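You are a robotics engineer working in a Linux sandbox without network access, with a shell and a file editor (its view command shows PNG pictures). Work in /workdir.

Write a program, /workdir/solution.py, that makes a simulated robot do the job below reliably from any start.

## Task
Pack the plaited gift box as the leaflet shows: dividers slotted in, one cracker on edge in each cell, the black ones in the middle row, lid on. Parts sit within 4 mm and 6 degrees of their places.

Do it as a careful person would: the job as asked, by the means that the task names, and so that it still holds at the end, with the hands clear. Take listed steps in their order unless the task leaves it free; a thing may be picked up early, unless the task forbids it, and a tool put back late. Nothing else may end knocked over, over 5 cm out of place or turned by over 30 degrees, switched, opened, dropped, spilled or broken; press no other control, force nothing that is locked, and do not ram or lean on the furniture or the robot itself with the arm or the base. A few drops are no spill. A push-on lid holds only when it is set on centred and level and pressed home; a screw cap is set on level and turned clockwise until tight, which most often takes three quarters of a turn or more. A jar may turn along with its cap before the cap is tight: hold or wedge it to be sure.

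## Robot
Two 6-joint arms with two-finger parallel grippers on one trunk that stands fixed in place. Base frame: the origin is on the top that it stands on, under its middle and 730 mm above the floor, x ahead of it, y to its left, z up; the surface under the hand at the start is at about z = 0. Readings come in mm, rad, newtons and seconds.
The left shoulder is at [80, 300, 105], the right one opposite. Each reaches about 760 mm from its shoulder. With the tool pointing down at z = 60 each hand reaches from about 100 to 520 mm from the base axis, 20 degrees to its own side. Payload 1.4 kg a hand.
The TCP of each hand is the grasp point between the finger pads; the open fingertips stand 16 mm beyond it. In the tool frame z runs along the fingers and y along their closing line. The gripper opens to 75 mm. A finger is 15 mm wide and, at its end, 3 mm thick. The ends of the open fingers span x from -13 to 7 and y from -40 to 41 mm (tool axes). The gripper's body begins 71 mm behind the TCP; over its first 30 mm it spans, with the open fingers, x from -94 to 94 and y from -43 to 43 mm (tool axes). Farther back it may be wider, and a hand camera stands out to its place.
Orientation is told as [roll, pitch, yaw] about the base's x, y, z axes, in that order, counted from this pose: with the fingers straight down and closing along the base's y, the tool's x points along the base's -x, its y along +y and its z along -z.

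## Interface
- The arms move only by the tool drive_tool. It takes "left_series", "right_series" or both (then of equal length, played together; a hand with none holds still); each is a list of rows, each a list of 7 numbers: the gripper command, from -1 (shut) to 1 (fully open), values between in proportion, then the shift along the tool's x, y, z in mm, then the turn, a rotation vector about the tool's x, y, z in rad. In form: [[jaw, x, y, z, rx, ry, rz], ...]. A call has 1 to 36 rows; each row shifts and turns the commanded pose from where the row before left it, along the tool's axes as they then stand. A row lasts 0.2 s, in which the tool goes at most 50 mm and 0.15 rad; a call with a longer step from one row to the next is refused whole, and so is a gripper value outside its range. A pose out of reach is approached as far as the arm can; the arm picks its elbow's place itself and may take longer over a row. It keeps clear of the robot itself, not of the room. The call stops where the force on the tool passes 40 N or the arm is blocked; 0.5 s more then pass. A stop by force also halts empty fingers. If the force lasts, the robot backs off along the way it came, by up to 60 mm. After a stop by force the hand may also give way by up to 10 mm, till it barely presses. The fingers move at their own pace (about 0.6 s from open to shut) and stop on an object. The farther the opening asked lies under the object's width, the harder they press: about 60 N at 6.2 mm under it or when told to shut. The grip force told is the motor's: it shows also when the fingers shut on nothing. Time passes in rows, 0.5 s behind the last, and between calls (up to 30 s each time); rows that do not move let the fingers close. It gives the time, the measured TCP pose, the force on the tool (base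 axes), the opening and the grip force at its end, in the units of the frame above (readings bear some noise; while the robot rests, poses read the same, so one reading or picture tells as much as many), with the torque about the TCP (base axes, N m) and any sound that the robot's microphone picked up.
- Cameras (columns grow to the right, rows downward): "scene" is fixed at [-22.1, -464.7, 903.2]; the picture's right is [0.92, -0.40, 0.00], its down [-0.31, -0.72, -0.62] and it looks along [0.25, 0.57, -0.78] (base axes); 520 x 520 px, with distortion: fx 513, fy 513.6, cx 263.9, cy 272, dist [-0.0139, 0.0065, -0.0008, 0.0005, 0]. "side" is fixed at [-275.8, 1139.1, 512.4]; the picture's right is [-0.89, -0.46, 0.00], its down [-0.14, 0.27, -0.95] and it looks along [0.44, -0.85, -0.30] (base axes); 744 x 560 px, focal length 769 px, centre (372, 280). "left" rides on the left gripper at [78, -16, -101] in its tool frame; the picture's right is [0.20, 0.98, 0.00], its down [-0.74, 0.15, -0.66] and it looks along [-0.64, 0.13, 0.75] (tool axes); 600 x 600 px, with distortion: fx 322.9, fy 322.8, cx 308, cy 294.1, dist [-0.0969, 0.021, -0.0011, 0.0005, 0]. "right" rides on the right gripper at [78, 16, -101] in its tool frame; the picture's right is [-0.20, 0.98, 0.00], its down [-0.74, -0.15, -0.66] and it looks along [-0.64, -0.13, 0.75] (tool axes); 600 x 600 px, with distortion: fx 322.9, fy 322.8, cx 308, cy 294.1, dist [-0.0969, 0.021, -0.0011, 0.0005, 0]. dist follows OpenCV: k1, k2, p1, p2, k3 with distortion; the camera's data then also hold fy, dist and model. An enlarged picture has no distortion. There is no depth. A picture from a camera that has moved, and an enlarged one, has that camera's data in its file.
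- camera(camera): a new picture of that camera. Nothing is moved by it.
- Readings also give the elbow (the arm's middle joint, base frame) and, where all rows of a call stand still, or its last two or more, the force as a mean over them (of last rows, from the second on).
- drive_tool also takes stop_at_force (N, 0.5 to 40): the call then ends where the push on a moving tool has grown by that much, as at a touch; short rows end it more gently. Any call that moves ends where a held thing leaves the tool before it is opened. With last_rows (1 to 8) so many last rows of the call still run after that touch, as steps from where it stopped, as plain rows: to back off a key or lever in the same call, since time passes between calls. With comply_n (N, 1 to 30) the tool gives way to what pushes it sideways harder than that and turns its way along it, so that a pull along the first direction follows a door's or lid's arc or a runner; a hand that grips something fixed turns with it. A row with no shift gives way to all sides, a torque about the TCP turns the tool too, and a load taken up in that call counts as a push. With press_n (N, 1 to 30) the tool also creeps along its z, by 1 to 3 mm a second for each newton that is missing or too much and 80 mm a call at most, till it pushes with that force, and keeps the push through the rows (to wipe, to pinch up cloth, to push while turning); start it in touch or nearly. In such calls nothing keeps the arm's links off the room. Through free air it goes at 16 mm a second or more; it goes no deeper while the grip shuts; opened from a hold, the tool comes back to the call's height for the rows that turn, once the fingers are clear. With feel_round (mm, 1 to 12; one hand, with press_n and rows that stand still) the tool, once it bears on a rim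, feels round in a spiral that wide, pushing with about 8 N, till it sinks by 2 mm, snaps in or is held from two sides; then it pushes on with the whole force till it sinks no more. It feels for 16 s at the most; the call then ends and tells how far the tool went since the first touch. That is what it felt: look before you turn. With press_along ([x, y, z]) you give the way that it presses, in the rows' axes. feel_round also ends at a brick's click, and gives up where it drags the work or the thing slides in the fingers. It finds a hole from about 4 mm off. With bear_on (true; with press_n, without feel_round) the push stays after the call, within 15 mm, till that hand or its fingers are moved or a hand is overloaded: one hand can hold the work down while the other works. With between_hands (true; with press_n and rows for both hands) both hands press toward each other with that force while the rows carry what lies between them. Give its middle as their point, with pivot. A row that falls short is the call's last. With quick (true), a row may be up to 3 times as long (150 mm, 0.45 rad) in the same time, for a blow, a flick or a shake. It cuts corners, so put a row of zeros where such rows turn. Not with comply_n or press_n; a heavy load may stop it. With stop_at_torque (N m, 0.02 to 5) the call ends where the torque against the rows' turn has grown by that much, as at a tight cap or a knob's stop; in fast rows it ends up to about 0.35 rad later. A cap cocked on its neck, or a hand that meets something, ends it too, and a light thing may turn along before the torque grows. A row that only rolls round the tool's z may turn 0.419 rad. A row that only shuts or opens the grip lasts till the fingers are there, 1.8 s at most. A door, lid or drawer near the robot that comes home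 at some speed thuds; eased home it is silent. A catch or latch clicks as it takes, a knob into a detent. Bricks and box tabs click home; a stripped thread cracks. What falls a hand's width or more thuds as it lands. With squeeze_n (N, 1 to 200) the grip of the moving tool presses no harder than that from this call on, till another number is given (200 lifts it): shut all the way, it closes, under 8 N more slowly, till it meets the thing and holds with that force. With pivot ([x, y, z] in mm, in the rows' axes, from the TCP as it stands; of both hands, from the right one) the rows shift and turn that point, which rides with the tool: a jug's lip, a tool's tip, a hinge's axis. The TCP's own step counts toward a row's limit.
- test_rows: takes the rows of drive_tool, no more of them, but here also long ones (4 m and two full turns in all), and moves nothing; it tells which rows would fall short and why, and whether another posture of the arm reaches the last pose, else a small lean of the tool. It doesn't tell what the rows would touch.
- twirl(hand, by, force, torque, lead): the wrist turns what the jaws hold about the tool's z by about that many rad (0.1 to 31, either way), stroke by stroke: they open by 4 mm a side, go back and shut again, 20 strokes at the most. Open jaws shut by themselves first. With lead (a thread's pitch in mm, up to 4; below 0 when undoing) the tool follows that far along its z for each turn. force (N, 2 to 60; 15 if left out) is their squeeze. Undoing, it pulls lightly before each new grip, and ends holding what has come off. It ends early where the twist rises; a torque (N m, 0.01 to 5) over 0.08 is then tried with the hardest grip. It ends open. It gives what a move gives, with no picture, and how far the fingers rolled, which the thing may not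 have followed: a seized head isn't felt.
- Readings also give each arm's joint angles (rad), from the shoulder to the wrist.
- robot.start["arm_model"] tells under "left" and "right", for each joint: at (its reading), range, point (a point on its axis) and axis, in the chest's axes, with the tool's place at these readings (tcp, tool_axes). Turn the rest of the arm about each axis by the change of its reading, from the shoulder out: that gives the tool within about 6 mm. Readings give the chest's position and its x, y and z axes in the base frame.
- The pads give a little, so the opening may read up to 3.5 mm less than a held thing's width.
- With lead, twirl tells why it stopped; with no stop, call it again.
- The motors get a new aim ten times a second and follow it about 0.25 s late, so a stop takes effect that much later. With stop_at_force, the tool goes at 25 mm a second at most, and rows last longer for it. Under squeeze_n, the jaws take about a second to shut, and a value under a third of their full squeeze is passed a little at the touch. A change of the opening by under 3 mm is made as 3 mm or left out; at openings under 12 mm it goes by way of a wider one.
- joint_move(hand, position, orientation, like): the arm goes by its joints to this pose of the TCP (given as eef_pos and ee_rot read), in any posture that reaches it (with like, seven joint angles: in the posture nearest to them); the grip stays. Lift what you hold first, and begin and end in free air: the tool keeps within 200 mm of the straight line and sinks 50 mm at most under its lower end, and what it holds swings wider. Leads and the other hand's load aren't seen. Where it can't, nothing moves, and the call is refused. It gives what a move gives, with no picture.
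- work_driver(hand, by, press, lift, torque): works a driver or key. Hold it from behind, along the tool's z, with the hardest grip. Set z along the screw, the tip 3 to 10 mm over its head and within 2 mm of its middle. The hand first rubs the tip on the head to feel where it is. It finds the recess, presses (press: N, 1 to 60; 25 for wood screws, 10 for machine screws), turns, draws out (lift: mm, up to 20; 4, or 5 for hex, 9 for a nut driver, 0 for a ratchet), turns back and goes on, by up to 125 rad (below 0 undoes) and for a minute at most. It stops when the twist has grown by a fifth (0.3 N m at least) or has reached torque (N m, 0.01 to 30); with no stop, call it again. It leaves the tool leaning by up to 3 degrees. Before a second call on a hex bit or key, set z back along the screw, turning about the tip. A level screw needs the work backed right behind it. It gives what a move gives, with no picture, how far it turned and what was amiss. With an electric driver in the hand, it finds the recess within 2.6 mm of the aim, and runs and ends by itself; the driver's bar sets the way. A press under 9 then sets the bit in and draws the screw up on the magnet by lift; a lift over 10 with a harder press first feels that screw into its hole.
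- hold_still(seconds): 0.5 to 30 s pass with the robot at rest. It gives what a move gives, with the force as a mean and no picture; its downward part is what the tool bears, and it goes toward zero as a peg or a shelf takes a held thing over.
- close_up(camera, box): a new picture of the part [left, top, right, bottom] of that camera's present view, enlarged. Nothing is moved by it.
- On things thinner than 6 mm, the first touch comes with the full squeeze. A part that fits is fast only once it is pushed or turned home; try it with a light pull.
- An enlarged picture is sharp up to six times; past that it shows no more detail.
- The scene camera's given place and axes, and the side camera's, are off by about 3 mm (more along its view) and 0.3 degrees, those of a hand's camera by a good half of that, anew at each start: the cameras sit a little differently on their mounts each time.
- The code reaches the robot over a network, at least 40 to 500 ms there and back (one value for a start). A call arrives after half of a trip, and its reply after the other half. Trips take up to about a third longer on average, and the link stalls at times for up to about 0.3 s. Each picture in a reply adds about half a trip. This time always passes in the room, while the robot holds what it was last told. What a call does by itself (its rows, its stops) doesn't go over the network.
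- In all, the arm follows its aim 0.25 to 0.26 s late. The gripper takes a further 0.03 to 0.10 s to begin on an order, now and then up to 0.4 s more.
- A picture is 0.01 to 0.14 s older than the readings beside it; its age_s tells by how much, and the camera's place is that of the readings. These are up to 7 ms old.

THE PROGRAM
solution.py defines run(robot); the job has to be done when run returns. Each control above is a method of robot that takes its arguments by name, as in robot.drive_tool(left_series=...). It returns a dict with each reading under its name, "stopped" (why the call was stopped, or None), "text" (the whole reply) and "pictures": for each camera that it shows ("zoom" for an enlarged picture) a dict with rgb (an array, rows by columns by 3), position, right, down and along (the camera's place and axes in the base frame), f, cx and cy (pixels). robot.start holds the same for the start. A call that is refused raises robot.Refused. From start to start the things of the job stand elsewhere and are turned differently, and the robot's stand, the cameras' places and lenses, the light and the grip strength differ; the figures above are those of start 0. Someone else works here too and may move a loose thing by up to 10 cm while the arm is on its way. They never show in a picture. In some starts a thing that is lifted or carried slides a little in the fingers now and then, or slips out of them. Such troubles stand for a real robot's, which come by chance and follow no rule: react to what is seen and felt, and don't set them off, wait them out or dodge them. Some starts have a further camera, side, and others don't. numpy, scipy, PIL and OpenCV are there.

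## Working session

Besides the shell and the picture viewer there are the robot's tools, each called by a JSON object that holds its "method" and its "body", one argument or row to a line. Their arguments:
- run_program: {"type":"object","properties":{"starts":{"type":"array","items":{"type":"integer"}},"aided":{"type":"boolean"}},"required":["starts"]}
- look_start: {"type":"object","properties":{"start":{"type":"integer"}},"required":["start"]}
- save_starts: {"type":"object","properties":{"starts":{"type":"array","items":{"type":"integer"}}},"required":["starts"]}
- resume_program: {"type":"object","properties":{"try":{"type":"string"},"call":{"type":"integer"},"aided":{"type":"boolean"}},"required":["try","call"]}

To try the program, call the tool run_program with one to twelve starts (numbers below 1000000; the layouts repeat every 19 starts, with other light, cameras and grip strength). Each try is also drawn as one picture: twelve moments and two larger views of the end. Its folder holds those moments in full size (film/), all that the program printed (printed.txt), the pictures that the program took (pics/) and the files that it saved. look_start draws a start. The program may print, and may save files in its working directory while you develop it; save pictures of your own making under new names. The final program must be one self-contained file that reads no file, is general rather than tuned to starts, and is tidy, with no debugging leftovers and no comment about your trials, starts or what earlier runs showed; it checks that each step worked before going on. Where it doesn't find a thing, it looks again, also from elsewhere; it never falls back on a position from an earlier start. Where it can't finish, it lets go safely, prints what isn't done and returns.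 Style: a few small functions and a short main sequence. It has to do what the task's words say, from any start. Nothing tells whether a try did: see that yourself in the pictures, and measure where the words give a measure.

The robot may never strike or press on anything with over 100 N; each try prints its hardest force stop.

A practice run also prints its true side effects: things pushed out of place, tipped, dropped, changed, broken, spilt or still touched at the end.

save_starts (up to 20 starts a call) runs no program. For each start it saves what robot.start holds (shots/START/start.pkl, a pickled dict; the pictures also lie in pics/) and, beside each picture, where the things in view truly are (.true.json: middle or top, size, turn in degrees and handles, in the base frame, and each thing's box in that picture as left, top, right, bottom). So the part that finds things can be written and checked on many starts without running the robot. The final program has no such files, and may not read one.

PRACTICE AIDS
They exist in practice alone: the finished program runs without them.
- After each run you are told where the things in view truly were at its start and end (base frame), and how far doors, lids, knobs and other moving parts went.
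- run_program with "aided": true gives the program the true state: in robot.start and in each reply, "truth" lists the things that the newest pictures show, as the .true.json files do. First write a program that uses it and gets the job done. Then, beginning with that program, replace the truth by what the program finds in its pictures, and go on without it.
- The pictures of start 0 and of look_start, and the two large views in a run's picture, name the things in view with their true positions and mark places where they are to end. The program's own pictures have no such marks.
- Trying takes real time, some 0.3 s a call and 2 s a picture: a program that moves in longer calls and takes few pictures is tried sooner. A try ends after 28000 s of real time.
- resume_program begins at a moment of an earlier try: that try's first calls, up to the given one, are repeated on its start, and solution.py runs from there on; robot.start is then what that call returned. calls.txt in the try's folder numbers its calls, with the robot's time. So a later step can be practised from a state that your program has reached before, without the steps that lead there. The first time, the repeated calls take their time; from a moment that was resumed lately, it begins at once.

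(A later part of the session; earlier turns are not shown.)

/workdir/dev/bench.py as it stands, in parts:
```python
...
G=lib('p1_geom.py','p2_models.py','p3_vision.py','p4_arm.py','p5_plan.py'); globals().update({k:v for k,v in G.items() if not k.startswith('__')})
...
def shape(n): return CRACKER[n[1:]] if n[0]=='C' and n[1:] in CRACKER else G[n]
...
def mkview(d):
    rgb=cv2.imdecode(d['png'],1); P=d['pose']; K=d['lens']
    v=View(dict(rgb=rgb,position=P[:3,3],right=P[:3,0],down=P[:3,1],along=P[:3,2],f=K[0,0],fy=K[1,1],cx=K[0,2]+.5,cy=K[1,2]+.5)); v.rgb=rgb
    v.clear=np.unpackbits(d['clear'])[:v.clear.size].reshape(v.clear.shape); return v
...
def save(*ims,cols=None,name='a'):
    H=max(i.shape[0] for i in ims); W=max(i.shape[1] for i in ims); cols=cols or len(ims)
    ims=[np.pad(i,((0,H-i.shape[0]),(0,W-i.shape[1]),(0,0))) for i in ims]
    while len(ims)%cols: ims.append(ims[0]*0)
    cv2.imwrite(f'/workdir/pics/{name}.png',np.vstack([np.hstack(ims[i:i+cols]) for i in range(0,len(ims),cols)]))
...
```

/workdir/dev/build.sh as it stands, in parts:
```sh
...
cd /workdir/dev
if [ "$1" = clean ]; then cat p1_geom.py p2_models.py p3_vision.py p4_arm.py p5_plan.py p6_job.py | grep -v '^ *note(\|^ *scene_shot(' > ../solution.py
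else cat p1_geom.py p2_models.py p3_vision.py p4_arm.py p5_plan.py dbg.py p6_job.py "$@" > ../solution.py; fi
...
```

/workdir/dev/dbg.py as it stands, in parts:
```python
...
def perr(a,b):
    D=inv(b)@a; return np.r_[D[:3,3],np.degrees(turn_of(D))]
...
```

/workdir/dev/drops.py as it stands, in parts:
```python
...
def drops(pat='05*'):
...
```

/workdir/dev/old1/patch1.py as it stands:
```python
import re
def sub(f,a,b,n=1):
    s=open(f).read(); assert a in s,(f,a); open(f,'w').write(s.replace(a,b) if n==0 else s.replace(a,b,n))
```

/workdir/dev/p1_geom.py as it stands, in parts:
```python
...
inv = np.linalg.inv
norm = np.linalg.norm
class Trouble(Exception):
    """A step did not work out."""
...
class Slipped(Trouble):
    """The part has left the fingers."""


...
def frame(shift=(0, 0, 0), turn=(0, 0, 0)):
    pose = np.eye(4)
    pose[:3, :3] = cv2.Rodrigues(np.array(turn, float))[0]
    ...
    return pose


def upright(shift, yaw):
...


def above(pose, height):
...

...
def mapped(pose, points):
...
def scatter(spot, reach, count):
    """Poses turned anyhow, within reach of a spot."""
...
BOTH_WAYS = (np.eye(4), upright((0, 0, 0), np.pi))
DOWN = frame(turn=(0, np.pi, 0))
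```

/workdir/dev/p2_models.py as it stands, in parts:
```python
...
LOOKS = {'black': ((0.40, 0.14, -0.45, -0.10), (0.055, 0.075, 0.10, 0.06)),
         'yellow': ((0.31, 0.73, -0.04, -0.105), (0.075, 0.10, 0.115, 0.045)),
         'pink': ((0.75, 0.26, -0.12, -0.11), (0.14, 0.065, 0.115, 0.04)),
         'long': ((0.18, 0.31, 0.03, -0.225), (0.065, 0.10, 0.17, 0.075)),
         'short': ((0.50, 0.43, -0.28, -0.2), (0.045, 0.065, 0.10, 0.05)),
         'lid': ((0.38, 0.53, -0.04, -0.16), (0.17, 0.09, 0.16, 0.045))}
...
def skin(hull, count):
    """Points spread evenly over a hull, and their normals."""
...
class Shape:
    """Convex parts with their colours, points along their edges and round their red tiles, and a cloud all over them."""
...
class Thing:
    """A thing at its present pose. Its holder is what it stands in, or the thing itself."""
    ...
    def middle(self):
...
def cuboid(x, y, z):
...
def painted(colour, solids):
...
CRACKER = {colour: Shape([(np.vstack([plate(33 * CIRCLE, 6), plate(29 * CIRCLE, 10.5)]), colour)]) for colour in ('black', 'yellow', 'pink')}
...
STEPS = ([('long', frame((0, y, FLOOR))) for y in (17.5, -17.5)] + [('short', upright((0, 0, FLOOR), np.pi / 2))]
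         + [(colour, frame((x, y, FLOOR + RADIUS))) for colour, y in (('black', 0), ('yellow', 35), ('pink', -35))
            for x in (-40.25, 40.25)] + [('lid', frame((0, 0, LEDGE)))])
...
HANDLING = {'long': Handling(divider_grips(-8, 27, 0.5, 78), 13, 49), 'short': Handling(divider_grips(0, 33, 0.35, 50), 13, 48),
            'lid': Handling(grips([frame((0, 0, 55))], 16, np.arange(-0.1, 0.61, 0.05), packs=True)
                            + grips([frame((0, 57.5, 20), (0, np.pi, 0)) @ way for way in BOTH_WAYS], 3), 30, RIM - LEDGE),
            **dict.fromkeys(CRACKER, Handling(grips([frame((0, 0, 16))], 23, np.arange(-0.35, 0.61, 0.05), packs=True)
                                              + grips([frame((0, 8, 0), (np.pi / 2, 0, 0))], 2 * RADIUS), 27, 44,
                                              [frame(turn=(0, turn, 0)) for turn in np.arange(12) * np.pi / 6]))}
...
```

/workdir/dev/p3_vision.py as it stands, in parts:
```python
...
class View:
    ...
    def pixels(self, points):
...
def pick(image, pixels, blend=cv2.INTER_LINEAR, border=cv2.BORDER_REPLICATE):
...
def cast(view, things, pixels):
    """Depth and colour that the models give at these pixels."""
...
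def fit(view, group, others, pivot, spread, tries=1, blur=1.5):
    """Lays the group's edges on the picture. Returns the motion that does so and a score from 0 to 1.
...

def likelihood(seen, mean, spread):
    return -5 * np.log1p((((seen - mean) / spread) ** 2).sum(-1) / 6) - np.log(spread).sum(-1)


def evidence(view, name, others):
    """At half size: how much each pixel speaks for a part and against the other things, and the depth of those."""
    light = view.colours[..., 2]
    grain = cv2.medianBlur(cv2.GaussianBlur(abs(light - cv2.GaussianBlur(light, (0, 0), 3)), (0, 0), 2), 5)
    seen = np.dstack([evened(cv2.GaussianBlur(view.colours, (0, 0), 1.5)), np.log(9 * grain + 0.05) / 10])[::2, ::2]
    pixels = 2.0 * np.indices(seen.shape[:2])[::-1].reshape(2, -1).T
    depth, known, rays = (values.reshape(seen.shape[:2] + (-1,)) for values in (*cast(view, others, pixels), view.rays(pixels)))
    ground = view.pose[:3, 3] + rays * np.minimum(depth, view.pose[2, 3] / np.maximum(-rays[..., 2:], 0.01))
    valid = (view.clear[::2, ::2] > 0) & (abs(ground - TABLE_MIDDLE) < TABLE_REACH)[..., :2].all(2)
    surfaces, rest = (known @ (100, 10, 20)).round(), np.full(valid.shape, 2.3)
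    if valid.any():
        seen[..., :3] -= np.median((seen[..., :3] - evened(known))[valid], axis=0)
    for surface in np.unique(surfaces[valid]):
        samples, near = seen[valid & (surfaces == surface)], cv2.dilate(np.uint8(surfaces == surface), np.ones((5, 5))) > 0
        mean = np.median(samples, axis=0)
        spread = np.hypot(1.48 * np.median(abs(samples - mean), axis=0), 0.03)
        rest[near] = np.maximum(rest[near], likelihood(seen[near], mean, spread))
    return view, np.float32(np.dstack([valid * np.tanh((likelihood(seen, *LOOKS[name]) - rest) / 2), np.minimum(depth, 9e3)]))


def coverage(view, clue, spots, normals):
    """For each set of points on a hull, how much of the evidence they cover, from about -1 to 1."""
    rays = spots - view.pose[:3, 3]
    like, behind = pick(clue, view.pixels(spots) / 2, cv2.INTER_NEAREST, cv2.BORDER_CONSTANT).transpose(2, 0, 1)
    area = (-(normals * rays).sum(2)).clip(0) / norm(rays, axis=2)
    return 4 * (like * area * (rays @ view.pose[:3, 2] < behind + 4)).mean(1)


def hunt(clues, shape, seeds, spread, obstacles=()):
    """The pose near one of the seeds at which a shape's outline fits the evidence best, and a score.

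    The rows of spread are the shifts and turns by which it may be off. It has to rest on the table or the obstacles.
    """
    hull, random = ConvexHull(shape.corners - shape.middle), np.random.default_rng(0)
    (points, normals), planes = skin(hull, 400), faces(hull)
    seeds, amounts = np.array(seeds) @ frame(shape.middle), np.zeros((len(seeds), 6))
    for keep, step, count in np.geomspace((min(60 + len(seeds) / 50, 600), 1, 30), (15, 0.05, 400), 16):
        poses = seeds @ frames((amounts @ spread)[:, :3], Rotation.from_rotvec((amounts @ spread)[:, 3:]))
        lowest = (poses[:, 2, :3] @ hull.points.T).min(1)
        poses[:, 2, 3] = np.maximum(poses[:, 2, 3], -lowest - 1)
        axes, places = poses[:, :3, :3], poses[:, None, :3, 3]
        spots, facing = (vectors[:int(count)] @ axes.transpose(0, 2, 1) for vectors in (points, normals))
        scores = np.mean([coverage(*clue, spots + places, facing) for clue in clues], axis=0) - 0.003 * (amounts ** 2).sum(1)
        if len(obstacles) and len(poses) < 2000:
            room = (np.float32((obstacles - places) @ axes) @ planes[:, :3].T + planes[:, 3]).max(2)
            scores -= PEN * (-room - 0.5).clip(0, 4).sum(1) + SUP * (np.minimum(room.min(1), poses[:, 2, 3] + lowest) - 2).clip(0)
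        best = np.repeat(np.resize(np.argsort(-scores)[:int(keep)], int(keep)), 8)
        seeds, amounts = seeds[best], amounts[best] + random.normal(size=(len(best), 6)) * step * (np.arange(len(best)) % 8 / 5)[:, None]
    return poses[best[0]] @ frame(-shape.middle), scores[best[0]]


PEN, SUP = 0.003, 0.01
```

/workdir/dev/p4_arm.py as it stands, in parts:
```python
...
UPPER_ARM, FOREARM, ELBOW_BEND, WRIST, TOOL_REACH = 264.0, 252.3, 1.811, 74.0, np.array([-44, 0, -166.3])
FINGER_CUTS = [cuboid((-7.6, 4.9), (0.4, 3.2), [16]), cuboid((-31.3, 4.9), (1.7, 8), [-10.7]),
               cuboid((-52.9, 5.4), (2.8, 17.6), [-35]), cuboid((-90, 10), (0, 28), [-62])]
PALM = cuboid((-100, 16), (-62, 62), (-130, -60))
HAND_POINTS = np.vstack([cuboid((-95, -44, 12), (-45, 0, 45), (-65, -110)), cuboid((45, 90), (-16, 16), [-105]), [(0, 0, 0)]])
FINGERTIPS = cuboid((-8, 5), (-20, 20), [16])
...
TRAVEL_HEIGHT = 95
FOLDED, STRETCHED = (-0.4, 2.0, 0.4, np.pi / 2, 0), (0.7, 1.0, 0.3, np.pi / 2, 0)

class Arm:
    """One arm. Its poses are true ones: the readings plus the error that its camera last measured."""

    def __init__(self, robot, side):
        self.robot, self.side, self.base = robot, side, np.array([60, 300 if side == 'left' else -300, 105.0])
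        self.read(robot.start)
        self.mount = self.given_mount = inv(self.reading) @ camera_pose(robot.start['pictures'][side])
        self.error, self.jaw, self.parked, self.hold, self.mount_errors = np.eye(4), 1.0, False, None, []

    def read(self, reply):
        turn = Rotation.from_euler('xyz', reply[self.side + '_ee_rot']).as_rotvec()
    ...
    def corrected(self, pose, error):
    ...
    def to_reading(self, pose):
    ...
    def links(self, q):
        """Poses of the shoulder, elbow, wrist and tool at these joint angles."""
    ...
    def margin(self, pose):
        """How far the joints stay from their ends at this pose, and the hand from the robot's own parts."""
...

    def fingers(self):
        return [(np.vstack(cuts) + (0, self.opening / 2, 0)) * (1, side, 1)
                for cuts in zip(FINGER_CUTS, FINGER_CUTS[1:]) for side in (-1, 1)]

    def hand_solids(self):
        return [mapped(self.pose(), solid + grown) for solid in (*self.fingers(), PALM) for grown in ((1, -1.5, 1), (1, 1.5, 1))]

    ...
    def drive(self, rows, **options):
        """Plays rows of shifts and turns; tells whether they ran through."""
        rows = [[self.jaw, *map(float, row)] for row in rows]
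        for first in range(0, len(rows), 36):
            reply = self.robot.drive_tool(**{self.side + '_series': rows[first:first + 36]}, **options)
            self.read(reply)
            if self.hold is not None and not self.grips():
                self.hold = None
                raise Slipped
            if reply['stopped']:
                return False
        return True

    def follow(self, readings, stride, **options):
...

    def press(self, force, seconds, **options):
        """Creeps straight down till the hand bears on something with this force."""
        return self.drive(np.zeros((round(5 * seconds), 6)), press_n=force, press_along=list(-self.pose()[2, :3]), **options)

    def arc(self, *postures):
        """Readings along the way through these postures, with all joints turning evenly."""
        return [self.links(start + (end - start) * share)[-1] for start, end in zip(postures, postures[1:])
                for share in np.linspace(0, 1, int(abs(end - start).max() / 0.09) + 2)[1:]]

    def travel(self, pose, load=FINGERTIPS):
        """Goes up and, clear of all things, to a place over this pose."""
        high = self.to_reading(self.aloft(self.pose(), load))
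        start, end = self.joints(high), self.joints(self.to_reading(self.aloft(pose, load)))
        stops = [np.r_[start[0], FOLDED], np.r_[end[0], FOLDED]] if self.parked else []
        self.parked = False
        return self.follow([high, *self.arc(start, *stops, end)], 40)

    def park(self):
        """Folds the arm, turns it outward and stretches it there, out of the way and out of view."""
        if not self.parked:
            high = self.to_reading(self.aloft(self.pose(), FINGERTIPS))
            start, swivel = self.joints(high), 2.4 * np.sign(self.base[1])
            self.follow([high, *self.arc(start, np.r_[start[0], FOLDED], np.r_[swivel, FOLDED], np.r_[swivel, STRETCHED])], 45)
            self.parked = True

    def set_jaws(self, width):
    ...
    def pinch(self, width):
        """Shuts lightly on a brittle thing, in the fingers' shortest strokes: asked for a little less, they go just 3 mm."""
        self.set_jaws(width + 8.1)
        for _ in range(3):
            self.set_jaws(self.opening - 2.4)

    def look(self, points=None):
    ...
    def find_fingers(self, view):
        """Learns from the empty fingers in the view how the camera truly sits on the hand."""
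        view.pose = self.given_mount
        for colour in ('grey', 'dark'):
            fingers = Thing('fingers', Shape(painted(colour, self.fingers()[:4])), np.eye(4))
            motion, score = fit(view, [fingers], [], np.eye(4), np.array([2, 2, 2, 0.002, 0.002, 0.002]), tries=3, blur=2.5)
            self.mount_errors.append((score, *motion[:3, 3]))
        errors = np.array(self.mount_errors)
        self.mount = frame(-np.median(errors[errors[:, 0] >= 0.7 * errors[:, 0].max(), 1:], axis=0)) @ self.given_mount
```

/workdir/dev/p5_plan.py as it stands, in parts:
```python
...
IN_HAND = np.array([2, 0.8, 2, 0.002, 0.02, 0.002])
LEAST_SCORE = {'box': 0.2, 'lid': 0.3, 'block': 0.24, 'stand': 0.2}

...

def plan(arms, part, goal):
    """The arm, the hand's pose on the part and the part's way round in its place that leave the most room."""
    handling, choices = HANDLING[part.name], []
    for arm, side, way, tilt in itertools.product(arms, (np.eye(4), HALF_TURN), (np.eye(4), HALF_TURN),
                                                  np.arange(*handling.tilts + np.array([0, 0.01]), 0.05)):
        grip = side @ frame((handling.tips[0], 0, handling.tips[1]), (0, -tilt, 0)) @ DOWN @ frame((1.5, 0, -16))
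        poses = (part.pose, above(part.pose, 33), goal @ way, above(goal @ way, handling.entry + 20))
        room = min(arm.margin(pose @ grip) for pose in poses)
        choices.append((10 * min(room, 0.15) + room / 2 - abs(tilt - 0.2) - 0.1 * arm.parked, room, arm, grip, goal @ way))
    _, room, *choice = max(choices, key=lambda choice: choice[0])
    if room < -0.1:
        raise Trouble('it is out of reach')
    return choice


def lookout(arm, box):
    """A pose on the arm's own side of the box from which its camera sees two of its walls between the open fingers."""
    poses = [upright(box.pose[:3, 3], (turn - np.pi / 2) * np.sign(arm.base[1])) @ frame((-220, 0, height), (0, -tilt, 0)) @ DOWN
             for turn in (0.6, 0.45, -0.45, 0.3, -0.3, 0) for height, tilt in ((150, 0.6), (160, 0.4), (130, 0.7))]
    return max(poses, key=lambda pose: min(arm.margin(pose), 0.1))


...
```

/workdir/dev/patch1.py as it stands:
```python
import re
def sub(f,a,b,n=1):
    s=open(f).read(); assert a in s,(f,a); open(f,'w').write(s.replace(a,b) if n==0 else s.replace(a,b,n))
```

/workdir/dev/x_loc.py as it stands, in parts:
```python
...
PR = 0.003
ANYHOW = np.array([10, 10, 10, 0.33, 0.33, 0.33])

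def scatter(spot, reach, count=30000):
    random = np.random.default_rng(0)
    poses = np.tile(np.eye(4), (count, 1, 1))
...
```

```bash
cd /workdir/dev; cat > t_put.py <<'E'
from drops import *
SP=[2.5,1.5,.3,.05,0,.04]
for a in sys.argv[1:]: exec(a,G); exec(a)
D=drops('052*'); R=[]; ims=[]
for d in D:
    if d['name'] not in CRACKER or d['kind']!='put': continue
    T=min(d['truth'],key=lambda t:norm(t['centre']-d['goal'][:3,3])); B=[t for t in d['all'] if t['name']=='plaited gift box'][0]
    tr=(np.array(T['centre'])-(np.array(B['centre'])-d['box'][:3,3])*(1,1,0)); sh=d['P'].shape
    C=[G['evidence'](mkview(v),d['name'],d['O']) for v in d['views']]
    P,sc=G['hunt'](C,sh,[d['goal']],np.diag(SP)); e=perr(P,d['goal']); t=mapped(inv(d['goal']),tr)
    P2,sc2=G['hunt'](C,sh,scatter(d['goal'][:3,3],25,5000),np.diag([10,10,10,.33,.33,.33]),(lambda c:c[norm(c-tr,axis=1)<55])(np.vstack([mapped(o.pose,o.shape.cloud) for o in d['O']])))
    R.append((d['name'],e[0]-t[0],e[1]-t[1],np.degrees(abs(P[2,1])),sc,sc2,t[0],e[0]))
    if len(R)%3==0:
      for v,c in C:
        im=v.rgb[:,:,::-1].copy(); c=cv2.resize(c[...,0],im.shape[1::-1]); im[c>0]=im[c>0]//2+np.uint8((120,60,0)); cv2.polylines(im,[cv2.convexHull(v.pixels(mapped(P,sh.corners)).astype(np.int32))],True,(0,255,0),1)
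        x,y=v.pixels(tr).clip(130,470).astype(int); ims.append(cv2.resize(im[y-130:y+130,x-130:x+130],(200,200)))
print([(v['pose'][:3,3]-tr).round() for v in d['views']])
for n in CRACKER:
    r=np.array([x[1:] for x in R if x[0]==n]); print(n,'dx',r[:,0].round(1),'dy sd',r[:,1].std().round(1),'tilt',r[:,2].max().round(),'sc',r[:,3].round(2),'free-seat',(r[:,4]-r[:,3]).max().round(2))
r=np.array([x[1:] for x in R]); print(np.polyfit(r[:,5],r[:,6],1),r[:,0].std()); save(*ims,cols=6)
E
PYTHONPATH=.:$PYTHONPATH python3 t_put.py
```

```text
[array([ 17., -19., 249.]), array([-184., -117.,  120.]), array([   2., -214.,  112.])]
black dx [ 0.5 -0.   0.1 -0.7 -2.2 -1.1  0.4 -1.6] dy sd 0.8 tilt 2.0 sc [0.39 0.33 0.37 0.34 0.41 0.31 0.4  0.33] free-seat 0.03
yellow dx [ 2.1  1.7  0.8  2.3  0.3 -0.7 -2.1] dy sd 0.9 tilt 3.0 sc [0.13 0.1  0.25 0.17 0.25 0.09 0.15] free-seat 0.05
pink dx [ 0.7  2.  -2.1 -0.9  3.2 -0.9  1.1 -0.8] dy sd 0.5 tilt 6.0 sc [0.11 0.24 0.22 0.06 0.26 0.15 0.16 0.06] free-seat 0.05
[ 0.59 -0.34] 1.4733449811547006
```

View /workdir/pics/a.png

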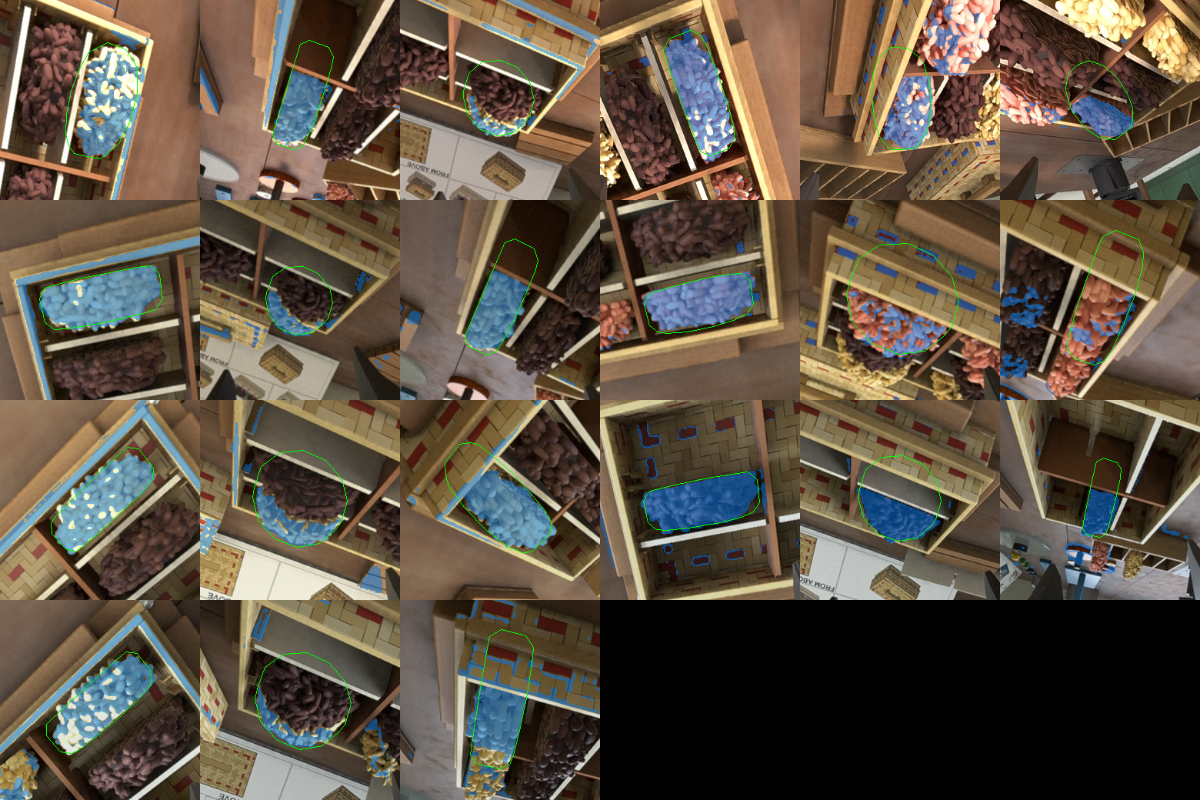

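```bash
cd /workdir/dev; cat > /tmp/p.py <<'E'
from patch1 import sub
sub('p3_vision.py','''def likelihood(seen, mean, spread):
''','''def likelihood(seen, mean, spread):
    """The log likelihood of evened colours and grain; the brightest tell little of their hue."""
    glare = (4 * seen[..., 2:3] + seen[..., :1] - GL).clip(0)
    spread = np.hypot(spread, glare * GW)
''')
sub('p3_vision.py',"PEN, SUP = 0.003, 0.01","PEN, SUP, GL, GW, PR, NEG, BL = 0.003, 0.01, 0.4, np.array([0.3, 0.3, 0.1, 0]), 0.003, 1, 1.5")
sub('p3_vision.py',"- 0.003 * (amounts ** 2)","- PR * (amounts ** 2)")
sub('p3_vision.py',"    return 4 * (like * area","    like = np.maximum(like, NEG * like)\n    return 4 * (like * area")
sub('p3_vision.py',"(view.colours, (0, 0), 1.5))","(view.colours, (0, 0), BL))")
sub('t_put.py',"for v in d['views']]\n","for v in d['views'][:NV]]\n"); sub('t_put.py',"SP=[","NV=3; FREE=0; SP=[")
sub('t_put.py',"    P2,sc2=G","    P2,sc2=(P,sc) if not FREE else G"); sub('t_put.py',"print([(v['pose']","#print([(v['pose']")
sub('t_put.py',"    r=np.array([x[1:] for x in R if x[0]==n]); print(n,'dx',r[:,0].round(1),'dy sd',r[:,1].std().round(1),'tilt',r[:,2].max().round(),'sc',r[:,3].round(2),'free-seat',(r[:,4]-r[:,3]).max().round(2))","    r=np.array([x[1:] for x in R if x[0]==n]); print(n[0],'rms %.1f max %.1f dy %.1f t %.0f sc %.2f'%(norm(r[:,0])/len(r)**.5,abs(r[:,0]).max(),r[:,1].std(),r[:,2].max(),r[:,3].min()),end=' | ')")
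E
PYTHONPATH=. python3 /tmp/p.py; export PYTHONPATH=.:$PYTHONPATH; for v in "PR=.003" "PR=.0005" "PR=.0005;NV=1" "PR=.0005;NEG=.5" "PR=.0005;BL=3" "PR=.0005;BL=3;NV=1" "PR=.0005;GL=0;NV=1" "PR=.0005;NEG=.5;NV=1"; do echo -n "$v: "; python3 t_put.py "$v"; done
```

```text
PR=.003: b rms 1.1 max 2.2 dy 0.8 t 2 sc 0.31 | y rms 1.3 max 2.2 dy 0.5 t 4 sc 0.08 | p rms 1.7 max 2.9 dy 0.5 t 5 sc 0.05 | [ 0.67 -0.46] 1.3772827875474136
PR=.0005: b rms 0.7 max 1.6 dy 0.5 t 8 sc 0.33 | y rms 1.4 max 2.4 dy 0.6 t 7 sc 0.10 | p rms 1.7 max 2.5 dy 0.7 t 9 sc 0.07 | [ 0.77 -0.28] 1.3168736267307388
PR=.0005;NV=1: b rms 1.5 max 2.9 dy 0.8 t 9 sc 0.36 | y rms 3.8 max 8.7 dy 1.3 t 16 sc 0.15 | p rms 1.5 max 3.1 dy 0.6 t 7 sc 0.34 | [ 0.93 -1.04] 2.2154294390237355
PR=.0005;NEG=.5: b rms 2.0 max 4.3 dy 0.7 t 7 sc 0.34 | y rms 2.9 max 6.8 dy 0.7 t 9 sc 0.13 | p rms 1.1 max 1.9 dy 0.8 t 8 sc 0.13 | [ 0.51 -0.82] 2.0447509200522376
PR=.0005;BL=3: b rms 1.5 max 3.2 dy 0.7 t 6 sc 0.30 | y rms 1.3 max 2.0 dy 0.7 t 3 sc 0.09 | p rms 2.3 max 4.2 dy 0.7 t 9 sc 0.04 | [ 0.83 -0.64] 1.7222990081121645
PR=.0005;BL=3;NV=1: b rms 2.1 max 4.6 dy 1.0 t 8 sc 0.36 | y rms 3.7 max 8.6 dy 1.5 t 6 sc 0.09 | p rms 1.7 max 4.3 dy 0.5 t 7 sc 0.35 | [ 0.95 -1.58] 2.1260826469187575
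PR=.0005;GL=0;NV=1: b rms 1.5 max 2.9 dy 0.8 t 9 sc 0.36 | y rms 1.6 max 2.5 dy 2.2 t 5 sc 0.15 | p rms 0.9 max 1.4 dy 0.7 t 7 sc 0.34 | [ 0.87 -0.2 ] 1.3214156792396778
PR=.0005;NEG=.5;NV=1: b rms 2.9 max 5.6 dy 0.9 t 10 sc 0.38 | y rms 4.1 max 8.6 dy 1.7 t 14 sc 0.17 | p rms 1.6 max 3.4 dy 0.7 t 8 sc 0.38 | [ 0.82 -1.61] 2.6275261877627853
```

```bash
cd /workdir/dev; cat > /tmp/p.py <<'E'
from patch1 import sub
sub('p3_vision.py','def evidence(view, name, others):','def evidence(view, part, others):')
sub('p3_vision.py','''    for surface in np.unique(surfaces[valid]):
        samples, near = seen[valid & (surfaces == surface)],''','''    guessed = cast(view, [part], pixels)[0].reshape(valid.shape) < depth[..., 0]
    look, spread = np.array(LOOKS[part.name])
    if (guessed & valid).sum() > 50:
        look = look + (np.median(seen[guessed & valid], axis=0) - look).clip(-AD * spread, AD * spread)
    own = likelihood(seen, look, spread)
    bare = valid & (cv2.dilate(np.uint8(guessed), np.ones((DI, DI))) == 0)
    for surface in np.unique(surfaces[bare]):
        samples, near = seen[bare & (surfaces == surface)],''')
sub('p3_vision.py',"likelihood(seen, *LOOKS[name])","own")
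sub('p3_vision.py',"PEN, SUP, GL,","AD, DI = 0, 3\nPEN, SUP, GL,")
sub('p3_vision.py',"0.003, 1, 1.5","0.0005, 1, 1.5")
sub('t_put.py',"mkview(v),d['name'],d['O']) for v in d['views'][:NV]]","mkview(v),Thing(d['name'],sh,d['goal']),d['O']) for v in d['views'][:NV]]")
sub('t_put.py',"    R.append((","""    cell=[c for c in (d['box']@p for n,p in STEPS[3:9]) if all(norm((c-o)[:3,3])>5 for o in [d['goal']]+[o.pose for o in d['O']])][:1]
    if cell: AB.append(G['hunt']([G['evidence'](mkview(v),Thing(d['name'],sh,cell[0]),d['O']+[Thing(d['name'],sh,P)]) for v in d['views'][:NV]],sh,cell,np.diag(SP))[1])
    R.append((""")
sub('t_put.py',"R=[];","R=[]; AB=[];"); sub('t_put.py',"r[:,0].std())","r[:,0].std().round(2),'absent',np.sort(AB)[-3:])")
E
PYTHONPATH=. python3 /tmp/p.py; export PYTHONPATH=.:$PYTHONPATH; for v in "AD=0" "AD=1" "AD=2" "AD=1;GL=0" "AD=1;GL=9" "AD=1;NV=1" "AD=1;DI=1" ; do echo -n "$v: "; python3 t_put.py "$v"; done
```

```text
AD=0: b rms 1.6 max 2.8 dy 0.7 t 7 sc 0.35 | y rms 1.6 max 2.2 dy 1.0 t 6 sc 0.17 | p rms 1.2 max 2.6 dy 0.5 t 6 sc 0.30 | [ 0.73 -0.72] 1.4 absent [-0.27 -0.27 -0.26]
AD=1: b rms 1.7 max 3.1 dy 0.7 t 9 sc 0.37 | y rms 1.3 max 2.2 dy 0.7 t 7 sc 0.21 | p rms 1.3 max 2.5 dy 0.4 t 7 sc 0.32 | [ 0.84 -0.9 ] 1.24 absent [-0.17 -0.15 -0.1 ]
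AD=2: b rms 1.7 max 3.0 dy 0.6 t 9 sc 0.37 | y rms 1.3 max 2.2 dy 0.5 t 6 sc 0.21 | p rms 1.5 max 2.6 dy 0.4 t 6 sc 0.35 | [ 0.83 -0.65] 1.45 absent [-0.03  0.01  0.1 ]
AD=1;GL=0: b rms 1.7 max 3.1 dy 0.7 t 8 sc 0.37 | y rms 1.2 max 2.1 dy 0.9 t 6 sc 0.21 | p rms 1.4 max 3.0 dy 0.5 t 6 sc 0.34 | [ 0.86 -0.45] 1.44 absent [-0.16 -0.15 -0.08]
AD=1;GL=9: b rms 1.7 max 3.1 dy 0.7 t 9 sc 0.37 | y rms 1.2 max 2.0 dy 1.0 t 5 sc 0.21 | p rms 1.2 max 2.0 dy 0.4 t 5 sc 0.35 | [ 0.76 -0.74] 1.34 absent [-0.16 -0.15 -0.09]
AD=1;NV=1: b rms 1.8 max 3.3 dy 0.7 t 10 sc 0.40 | y rms 2.7 max 5.3 dy 2.0 t 5 sc 0.19 | p rms 1.6 max 3.1 dy 0.4 t 7 sc 0.41 | [ 0.93 -0.71] 1.94 absent [-0.11 -0.1  -0.03]
AD=1;DI=1: b rms 1.6 max 3.1 dy 0.7 t 8 sc 0.37 | y rms 1.3 max 2.3 dy 1.0 t 6 sc 0.21 | p rms 1.5 max 2.7 dy 0.4 t 6 sc 0.34 | [ 0.84 -0.8 ] 1.33 absent [-0.16 -0.16 -0.09]
```

```bash
cd /workdir/dev; cat > /tmp/p.py <<'E'
from patch1 import sub
sub('p3_vision.py','''    """The log likelihood of evened colours and grain; the brightest tell little of their hue."""
    glare = (4 * seen[..., 2:3] + seen[..., :1] - GL).clip(0)
    spread = np.hypot(spread, glare * GW)
''','')
sub('p3_vision.py',"    like = np.maximum(like, NEG * like)\n","")
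sub('p3_vision.py',".clip(-AD * spread, AD * spread)",".clip(-spread, spread)"); sub('p3_vision.py',"(DI, DI)","(3, 3)"); sub('p3_vision.py',"(0, 0), BL))","(0, 0), 1.5))")
sub('p3_vision.py',"AD, DI = 0, 3\nPEN, SUP, GL, GW, PR, NEG, BL = 0.003, 0.01, 0.4, np.array([0.3, 0.3, 0.1, 0]), 0.0005, 1, 1.5","PEN, SUP, PR, NP, SC = 0.003, 0.01, 0.0005, 400, 1")
sub('p3_vision.py',"skin(hull, 400)","skin(hull, NP)"); sub('p3_vision.py',"(15, 0.05, 400)","(15, 0.05, NP)")
sub('p3_vision.py',"coverage(*clue, spots + places","coverage(*clue, spots * SC + places")
sub('p3_vision.py',"pick(clue, view.pixels(spots) / 2, cv2.INTER_NEAREST,","pick(clue, view.pixels(spots) / 2, cv2.INTER_LINEAR,")
sub('t_put.py',"    if cell: AB","    if cell and FREE: AB")
sub('t_put.py',"print(n[0],'rms %.1f max","print(n[0],'m %.1f'%(r[:,0]*np.sign(r[:,7])).mean(),'rms %.1f max"); sub('t_put.py',"t[0],e[0]))","t[0],e[0],mapped(inv(d['box']),tr)[0]))")
E
PYTHONPATH=. python3 /tmp/p.py; export PYTHONPATH=.:$PYTHONPATH; for v in "NP=400" "NP=2000" "NP=2000;SC=1.04" "NP=2000;SC=1.08" "NP=2000;SC=1.12"  "NP=2000;SC=1.04;NV=1" ; do echo -n "$v: "; python3 t_put.py "$v"; done
```

```text
NP=400: b m -0.2 rms 1.8 max 3.9 dy 0.7 t 8 sc 0.36 | y m -0.1 rms 1.2 max 1.7 dy 0.9 t 5 sc 0.20 | p m 0.1 rms 1.6 max 3.0 dy 0.5 t 5 sc 0.34 | [ 0.82 -0.76] 1.44 absent []
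NP=2000: b m -0.0 rms 0.7 max 1.6 dy 0.9 t 8 sc 0.35 | y m -0.0 rms 1.3 max 2.1 dy 0.6 t 5 sc 0.18 | p m 0.2 rms 1.0 max 1.9 dy 0.3 t 4 sc 0.32 | [ 0.83 -0.07] 1.02 absent []
NP=2000;SC=1.04: b m -0.5 rms 1.2 max 1.8 dy 0.7 t 5 sc 0.29 | y m 0.6 rms 1.3 max 2.2 dy 0.8 t 2 sc 0.14 | p m 0.6 rms 1.1 max 2.6 dy 0.6 t 4 sc 0.27 | [ 0.92 -0.56] 1.1 absent []
NP=2000;SC=1.08: b m -0.7 rms 2.0 max 4.5 dy 0.9 t 4 sc 0.27 | y m -0.3 rms 2.4 max 5.2 dy 0.4 t 3 sc 0.11 | p m -0.3 rms 0.9 max 1.5 dy 0.4 t 3 sc 0.24 | [ 0.78 -1.42] 1.41 absent []
NP=2000;SC=1.12: b m -2.3 rms 4.4 max 7.7 dy 0.9 t 4 sc 0.19 | y m 0.2 rms 2.4 max 3.2 dy 0.7 t 4 sc 0.05 | p m -0.2 rms 2.1 max 3.9 dy 0.9 t 3 sc 0.20 | [ 0.5  -1.54] 3.01 absent []
NP=2000;SC=1.04;NV=1: b m -0.1 rms 1.1 max 1.7 dy 0.7 t 5 sc 0.35 | y m 2.5 rms 4.8 max 9.3 dy 1.3 t 7 sc 0.11 | p m -0.0 rms 0.9 max 1.5 dy 0.4 t 4 sc 0.33 | [ 0.79 -1.08] 2.66 absent []
```

```bash
cd /workdir/dev
grep -h "^AFTER\|^== " ../runs/0{26,30,40,43}*/log.txt | awk '/^==/{n=$2} /^AFTER/{if(n=="long"||n=="short"||n=="lid") print n,$0}' | tr -d '[]' | awk '{n=$1; s[n]=s[n]" "$3; d=sqrt($4*$4+$5*$5+$6*$6); if(d>m[n])m[n]=d; c[n]++; if(lo[n]==""||$3<lo[n])lo[n]=$3; if(d>2.5)k[n]++} END{for(n in c) print n,c[n],"min score",lo[n],"max d",m[n],"over2.5",k[n]}'
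cat > /tmp/p.py <<'E'
from patch1 import sub
sub('p3_vision.py',"\n\nPEN, SUP, PR, NP, SC = 0.003, 0.01, 0.0005, 400, 1\n\n","\n")
sub('p3_vision.py',"skin(hull, NP)","skin(hull, 2000)"); sub('p3_vision.py',"(15, 0.05, NP)","(15, 0.05, 2000)"); sub('p3_vision.py',"spots * SC +","spots +")
sub('p3_vision.py',"- PR *","- 0.0005 *"); sub('p3_vision.py',"-= PEN *","-= 0.003 *"); sub('p3_vision.py',"+ SUP *","+ 0.01 *")
sub('p3_vision.py',"pick(clue, view.pixels(spots) / 2, cv2.INTER_LINEAR, cv2.BORDER_CONSTANT)","pick(clue, view.pixels(spots) / 2, border=cv2.BORDER_CONSTANT)")

sub('p4_arm.py',"PALM = cuboid((-100, 16), (-62, 62), (-130, -60))","PALM, CAMERA = cuboid((-100, 16), (-62, 62), (-130, -60)), cuboid((16, 100), (-40, 40), (-130, -78))")
sub('p4_arm.py','''

class Arm:''','''

def fingers(opening):
    """Both fingers in three lengths each, from the tips back."""
    return [(np.vstack(cuts) + (0, opening / 2, 0)) * (1, side, 1) for cuts in zip(FINGER_CUTS, FINGER_CUTS[1:]) for side in (-1, 1)]


@functools.lru_cache
def hand(opening):
    return Shape(painted('grey', [*fingers(opening), PALM, CAMERA]))


class Arm:''')
sub('p4_arm.py','''    def fingers(self):
        return [(np.vstack(cuts) + (0, self.opening / 2, 0)) * (1, side, 1)
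                for cuts in zip(FINGER_CUTS, FINGER_CUTS[1:]) for side in (-1, 1)]
''','''    def tips(self, pose, colour='grey'):
        return Thing('fingers', Shape(painted(colour, fingers(self.opening)[:4])), pose)
''')
sub('p4_arm.py',"(*self.fingers(), PALM)","(*fingers(self.opening), PALM)")
sub('p4_arm.py','''            fingers = Thing('fingers', Shape(painted(colour, self.fingers()[:4])), np.eye(4))
            motion, score = fit(view, [fingers], [], np.eye(4), np.array([2, 2, 2, 0.002, 0.002, 0.002]), tries=3, blur=2.5)
''','''            motion, score = fit(view, [self.tips(np.eye(4), colour)], [], np.eye(4), np.repeat([2, 0.002], 3), tries=3, blur=2.5)
''')
sub('p4_arm.py','''        self.parked = False
        return self.follow([high, *self.arc(start, *stops, end)], 40)
''','''        self.parked = False
        self.follow([high, *self.arc(load, start, *stops, end)], 40)
        return norm((self.reading - self.links(end)[-1])[:3, 3]) < 50
''')
sub('p4_arm.py','to a place over this pose."""','to a place over this pose; tells whether the hand has got there."""')
sub('p4_arm.py','''    def arc(self, *postures):
        """Readings along the way through these postures, with all joints turning evenly."""
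        return [self.links(start + (end - start) * share)[-1] for start, end in zip(postures, postures[1:])
                for share in np.linspace(0, 1, int(abs(end - start).max() / 0.09) + 2)[1:]]
''','''    def arc(self, load, *postures):
        """Readings along the way through these postures, with all joints turning evenly unless the load hangs low."""
        for start, end in zip(postures, postures[1:]):
            for share in np.linspace(0, 1, int(abs(end - start).max() / 0.09) + 2)[1:]:
                reading = self.links(start + (end - start) * share)[-1]
                pose = self.corrected(reading, self.error)
                low = mapped(pose, load)[:, 2].min() < TRAVEL_HEIGHT - 8
                yield self.to_reading(self.aloft(pose, load)) if low else reading
''')
sub('p4_arm.py',"self.follow([high, *self.arc(start, np.r_[start[0], FOLDED], np.r_[swivel, FOLDED], np.r_[swivel, STRETCHED])], 45)","stops = np.r_[start[0], FOLDED], np.r_[swivel, FOLDED], np.r_[swivel, STRETCHED]\n            self.follow([high, *self.arc(FINGERTIPS, start, *stops)], 45)")
sub('p4_arm.py','''        self.set_jaws(width + 8.1)
        for _ in range(3):
            self.set_jaws(self.opening - 2.4)
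''','''        for less in range(4):
            self.set_jaws(width - less + 8.1)
            for _ in range(3):
                self.set_jaws(self.opening - 2.4)
            if self.squeeze > 1.8:
                return
''')
sub('p4_arm.py','''    def press(self, force, seconds, **options):
        """Creeps straight down till the hand bears on something with this force."""
        return self.drive(np.zeros((round(5 * seconds), 6)), press_n=force, press_along=list(-self.pose()[2, :3]), **options)
''','''    def touch_down(self):
        """Creeps straight down till the hand bears lightly on something."""
        self.drive(np.zeros((12, 6)), press_n=2, press_along=list(-self.pose()[2, :3]))
''')
sub('p4_arm.py',"                raise Slipped\n","                raise Slipped(self.pose()[:3, 3])\n")
sub('p1_geom.py','"""The part has left the fingers."""','"""The part has left the fingers, at the spot given as its argument."""')

s=open('p5_plan.py').read()
a=s.index('def plan('); b=s.index('def lookout')
s=s[:a]+'''def cloud(things, spot, reach):
    points = np.vstack([mapped(thing.pose, thing.shape.cloud) for thing in things])
    return points[norm(points - spot, axis=1) < reach]


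def clearance(shape, pose, points):
    """How far a shape at this pose stays from the points and from the table, which it may just touch."""
    local = np.float32(mapped(inv(pose), points).T)
    return min(mapped(pose, shape.corners)[:, 2].min() + 3,
               *((planes[:, :3] @ local + planes[:, 3:]).max(0).min(initial=99) for planes, _ in shape.parts))


def backed(grip, distance):
    return frame(grip.back * distance) @ grip.pose


# A way to take a part: its merit, the joints' room at the goal, the part's spin, the grip, and the part's way round in
# its place, or None if it has to change hands first.
Option = collections.namedtuple('Option', 'merit room spin grip way')


def options(arm, part, goal, obstacles, berth):
    """The ways in which the arm may take a part, keeping its hand this berth from the obstacles if it can."""
    handling, points = HANDLING[part.name], cloud(obstacles, part.middle(), 200)
    for grip in handling.grips:
        room, way = max(((min(arm.margin(above(goal @ way, height) @ grip.pose) for height in (0, handling.entry + 20)), goal @ way)
                         for way in BOTH_WAYS), key=lambda choice: choice[0])
        packs = grip.packs and room > -0.1
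        for spin in handling.spins:
            clear = np.inf
            for distance in (5, 35):
                if clear > -6:
                    clear = min(clear, clearance(hand(grip.opening), part.pose @ spin @ backed(grip, distance), points))
            if clear > -6:
                merit = grip.merit + 3 * packs + 1.5 * min(clear / berth, 1) + 0.7 * min(clear, 0)
                yield Option(merit, room if packs else 1, spin, grip, way if packs else None)


def rate(arm, pose, option, distance):
    """An option's merit with the part at this pose: the more room for the joints and the steeper the way in, the better."""
    pose = pose @ option.spin
    room = min(option.room, *(arm.margin(pose @ backed(option.grip, back)) for back in (0, distance)))
    return option.merit + 10 * min(room, 0.15) + room / 2 - 20 * (room < -0.1) + 3 * pose[2, :3] @ option.grip.back


def plan(arms, part, goal, obstacles, berth, attempt):
    """The best arm and option; with each further attempt more is left to chance."""
    random = np.random.default_rng(attempt)
    merit, arm, option = max(((rate(arm, part.pose, option, 33) - 0.1 * arm.parked + 0.06 * attempt * random.normal(), arm, option)
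                              for arm in arms for option in options(arm, part, goal, obstacles, berth)),
                             key=lambda choice: choice[0], default=(-99, None, None))
    if merit < -8:
        raise Trouble('no hand can get at it')
    return arm, option


def meeting(giver, taker, part, goal):
    """A pose of the giver's hand in the air from which the other hand can take the part."""
    aloft = frame((0, 0, 500))
    ways = sorted(options(taker, Thing(part.name, part.shape, aloft @ giver.hold), goal,
                          [Thing('hand', hand(round(giver.opening)), aloft)], BERTH), key=lambda option: -option.merit)
    ways = [option for option in ways if option.merit > ways[0].merit - 0.6]
    random, choices = np.random.default_rng(0), []
    for pose in scatter((310, 0, 230), (80, 110, 40), 12000):
        wrist = mapped(pose, TOOL_REACH)
        if ways and wrist[2] > 170 and (wrist - pose[:3, 3])[1] * np.sign(giver.base[1]) > 40 and (room := giver.margin(pose)) > 0.12:
            choices += [(rate(taker, pose @ giver.hold, ways[index], 90) + 3 * min(room, 0.3), pose)
                        for index in random.integers(len(ways), size=10)]
    if not choices:
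        raise Trouble('it cannot change hands')
    return max(choices, key=lambda choice: choice[0])[1]


def vacancy(arm, part, box, things):
    """A pose of the hand at which its part rests on a free piece of the table."""
    points = cloud(things, box.middle(), 600)
    spots = [spot for spot in cuboid(range(150, 451, 20), box.pose[1, 3] + np.arange(-240, 241, 20), [0])
             if 200 < norm(spot - arm.base) < 450]
    spot = max(spots, key=lambda spot: norm((points - spot)[:, :2], axis=1).min())
    poses = [upright(spot, yaw) @ frame(turn=(0, -tilt, 0)) @ DOWN for yaw in np.arange(12) * np.pi / 6 for tilt in np.arange(-0.3, 0.61, 0.1)]
    poses = [above(pose, 2 - mapped(pose, load(arm, part))[:, 2].min()) for pose in poses]
    return max(poses, key=lambda pose: 100 * min(arm.margin(pose), 0.1) + min(clearance(part.shape, pose @ arm.hold, points), 5)
               - mapped(pose @ arm.hold, part.shape.middle)[2] / 4)


def load(arm, part):
    """The points, in the hand's axes, that have to stay clear while it carries a part."""
    return np.vstack([FINGERTIPS, mapped(arm.hold, part.shape.corners)])


'''+s[b:]
s=s.replace("LEAST_SCORE = {'box': 0.2, 'lid': 0.3, 'block': 0.24, 'stand': 0.2}","""ANYHOW = np.array([10, 10, 10, 0.33, 0.33, 0.33])
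IN_SEAT = {'stand': (1.5, 0.6, 0.3, 0.03, 0, 0.02), 'box': (2.5, 1.5, 0.3, 0.05, 0, 0.04), 'block': (10, 0.4, 0.3, 0.03, 0, 0.005)}
LEAST_SCORE = {'box': 0.2, 'lid': 0.3, 'block': 0.24, 'stand': 0.2}
BERTH = 15""")
open('p5_plan.py','w').write(s)
E
PYTHONPATH=. python3 /tmp/p.py
```

```text
lid 12 min score 0.47 max d 2.94449 over2.5 1
short 30 min score 0.18 max d 1.69706 over2.5 
long 60 min score 0.33 max d 1.24097 over2.5 
```

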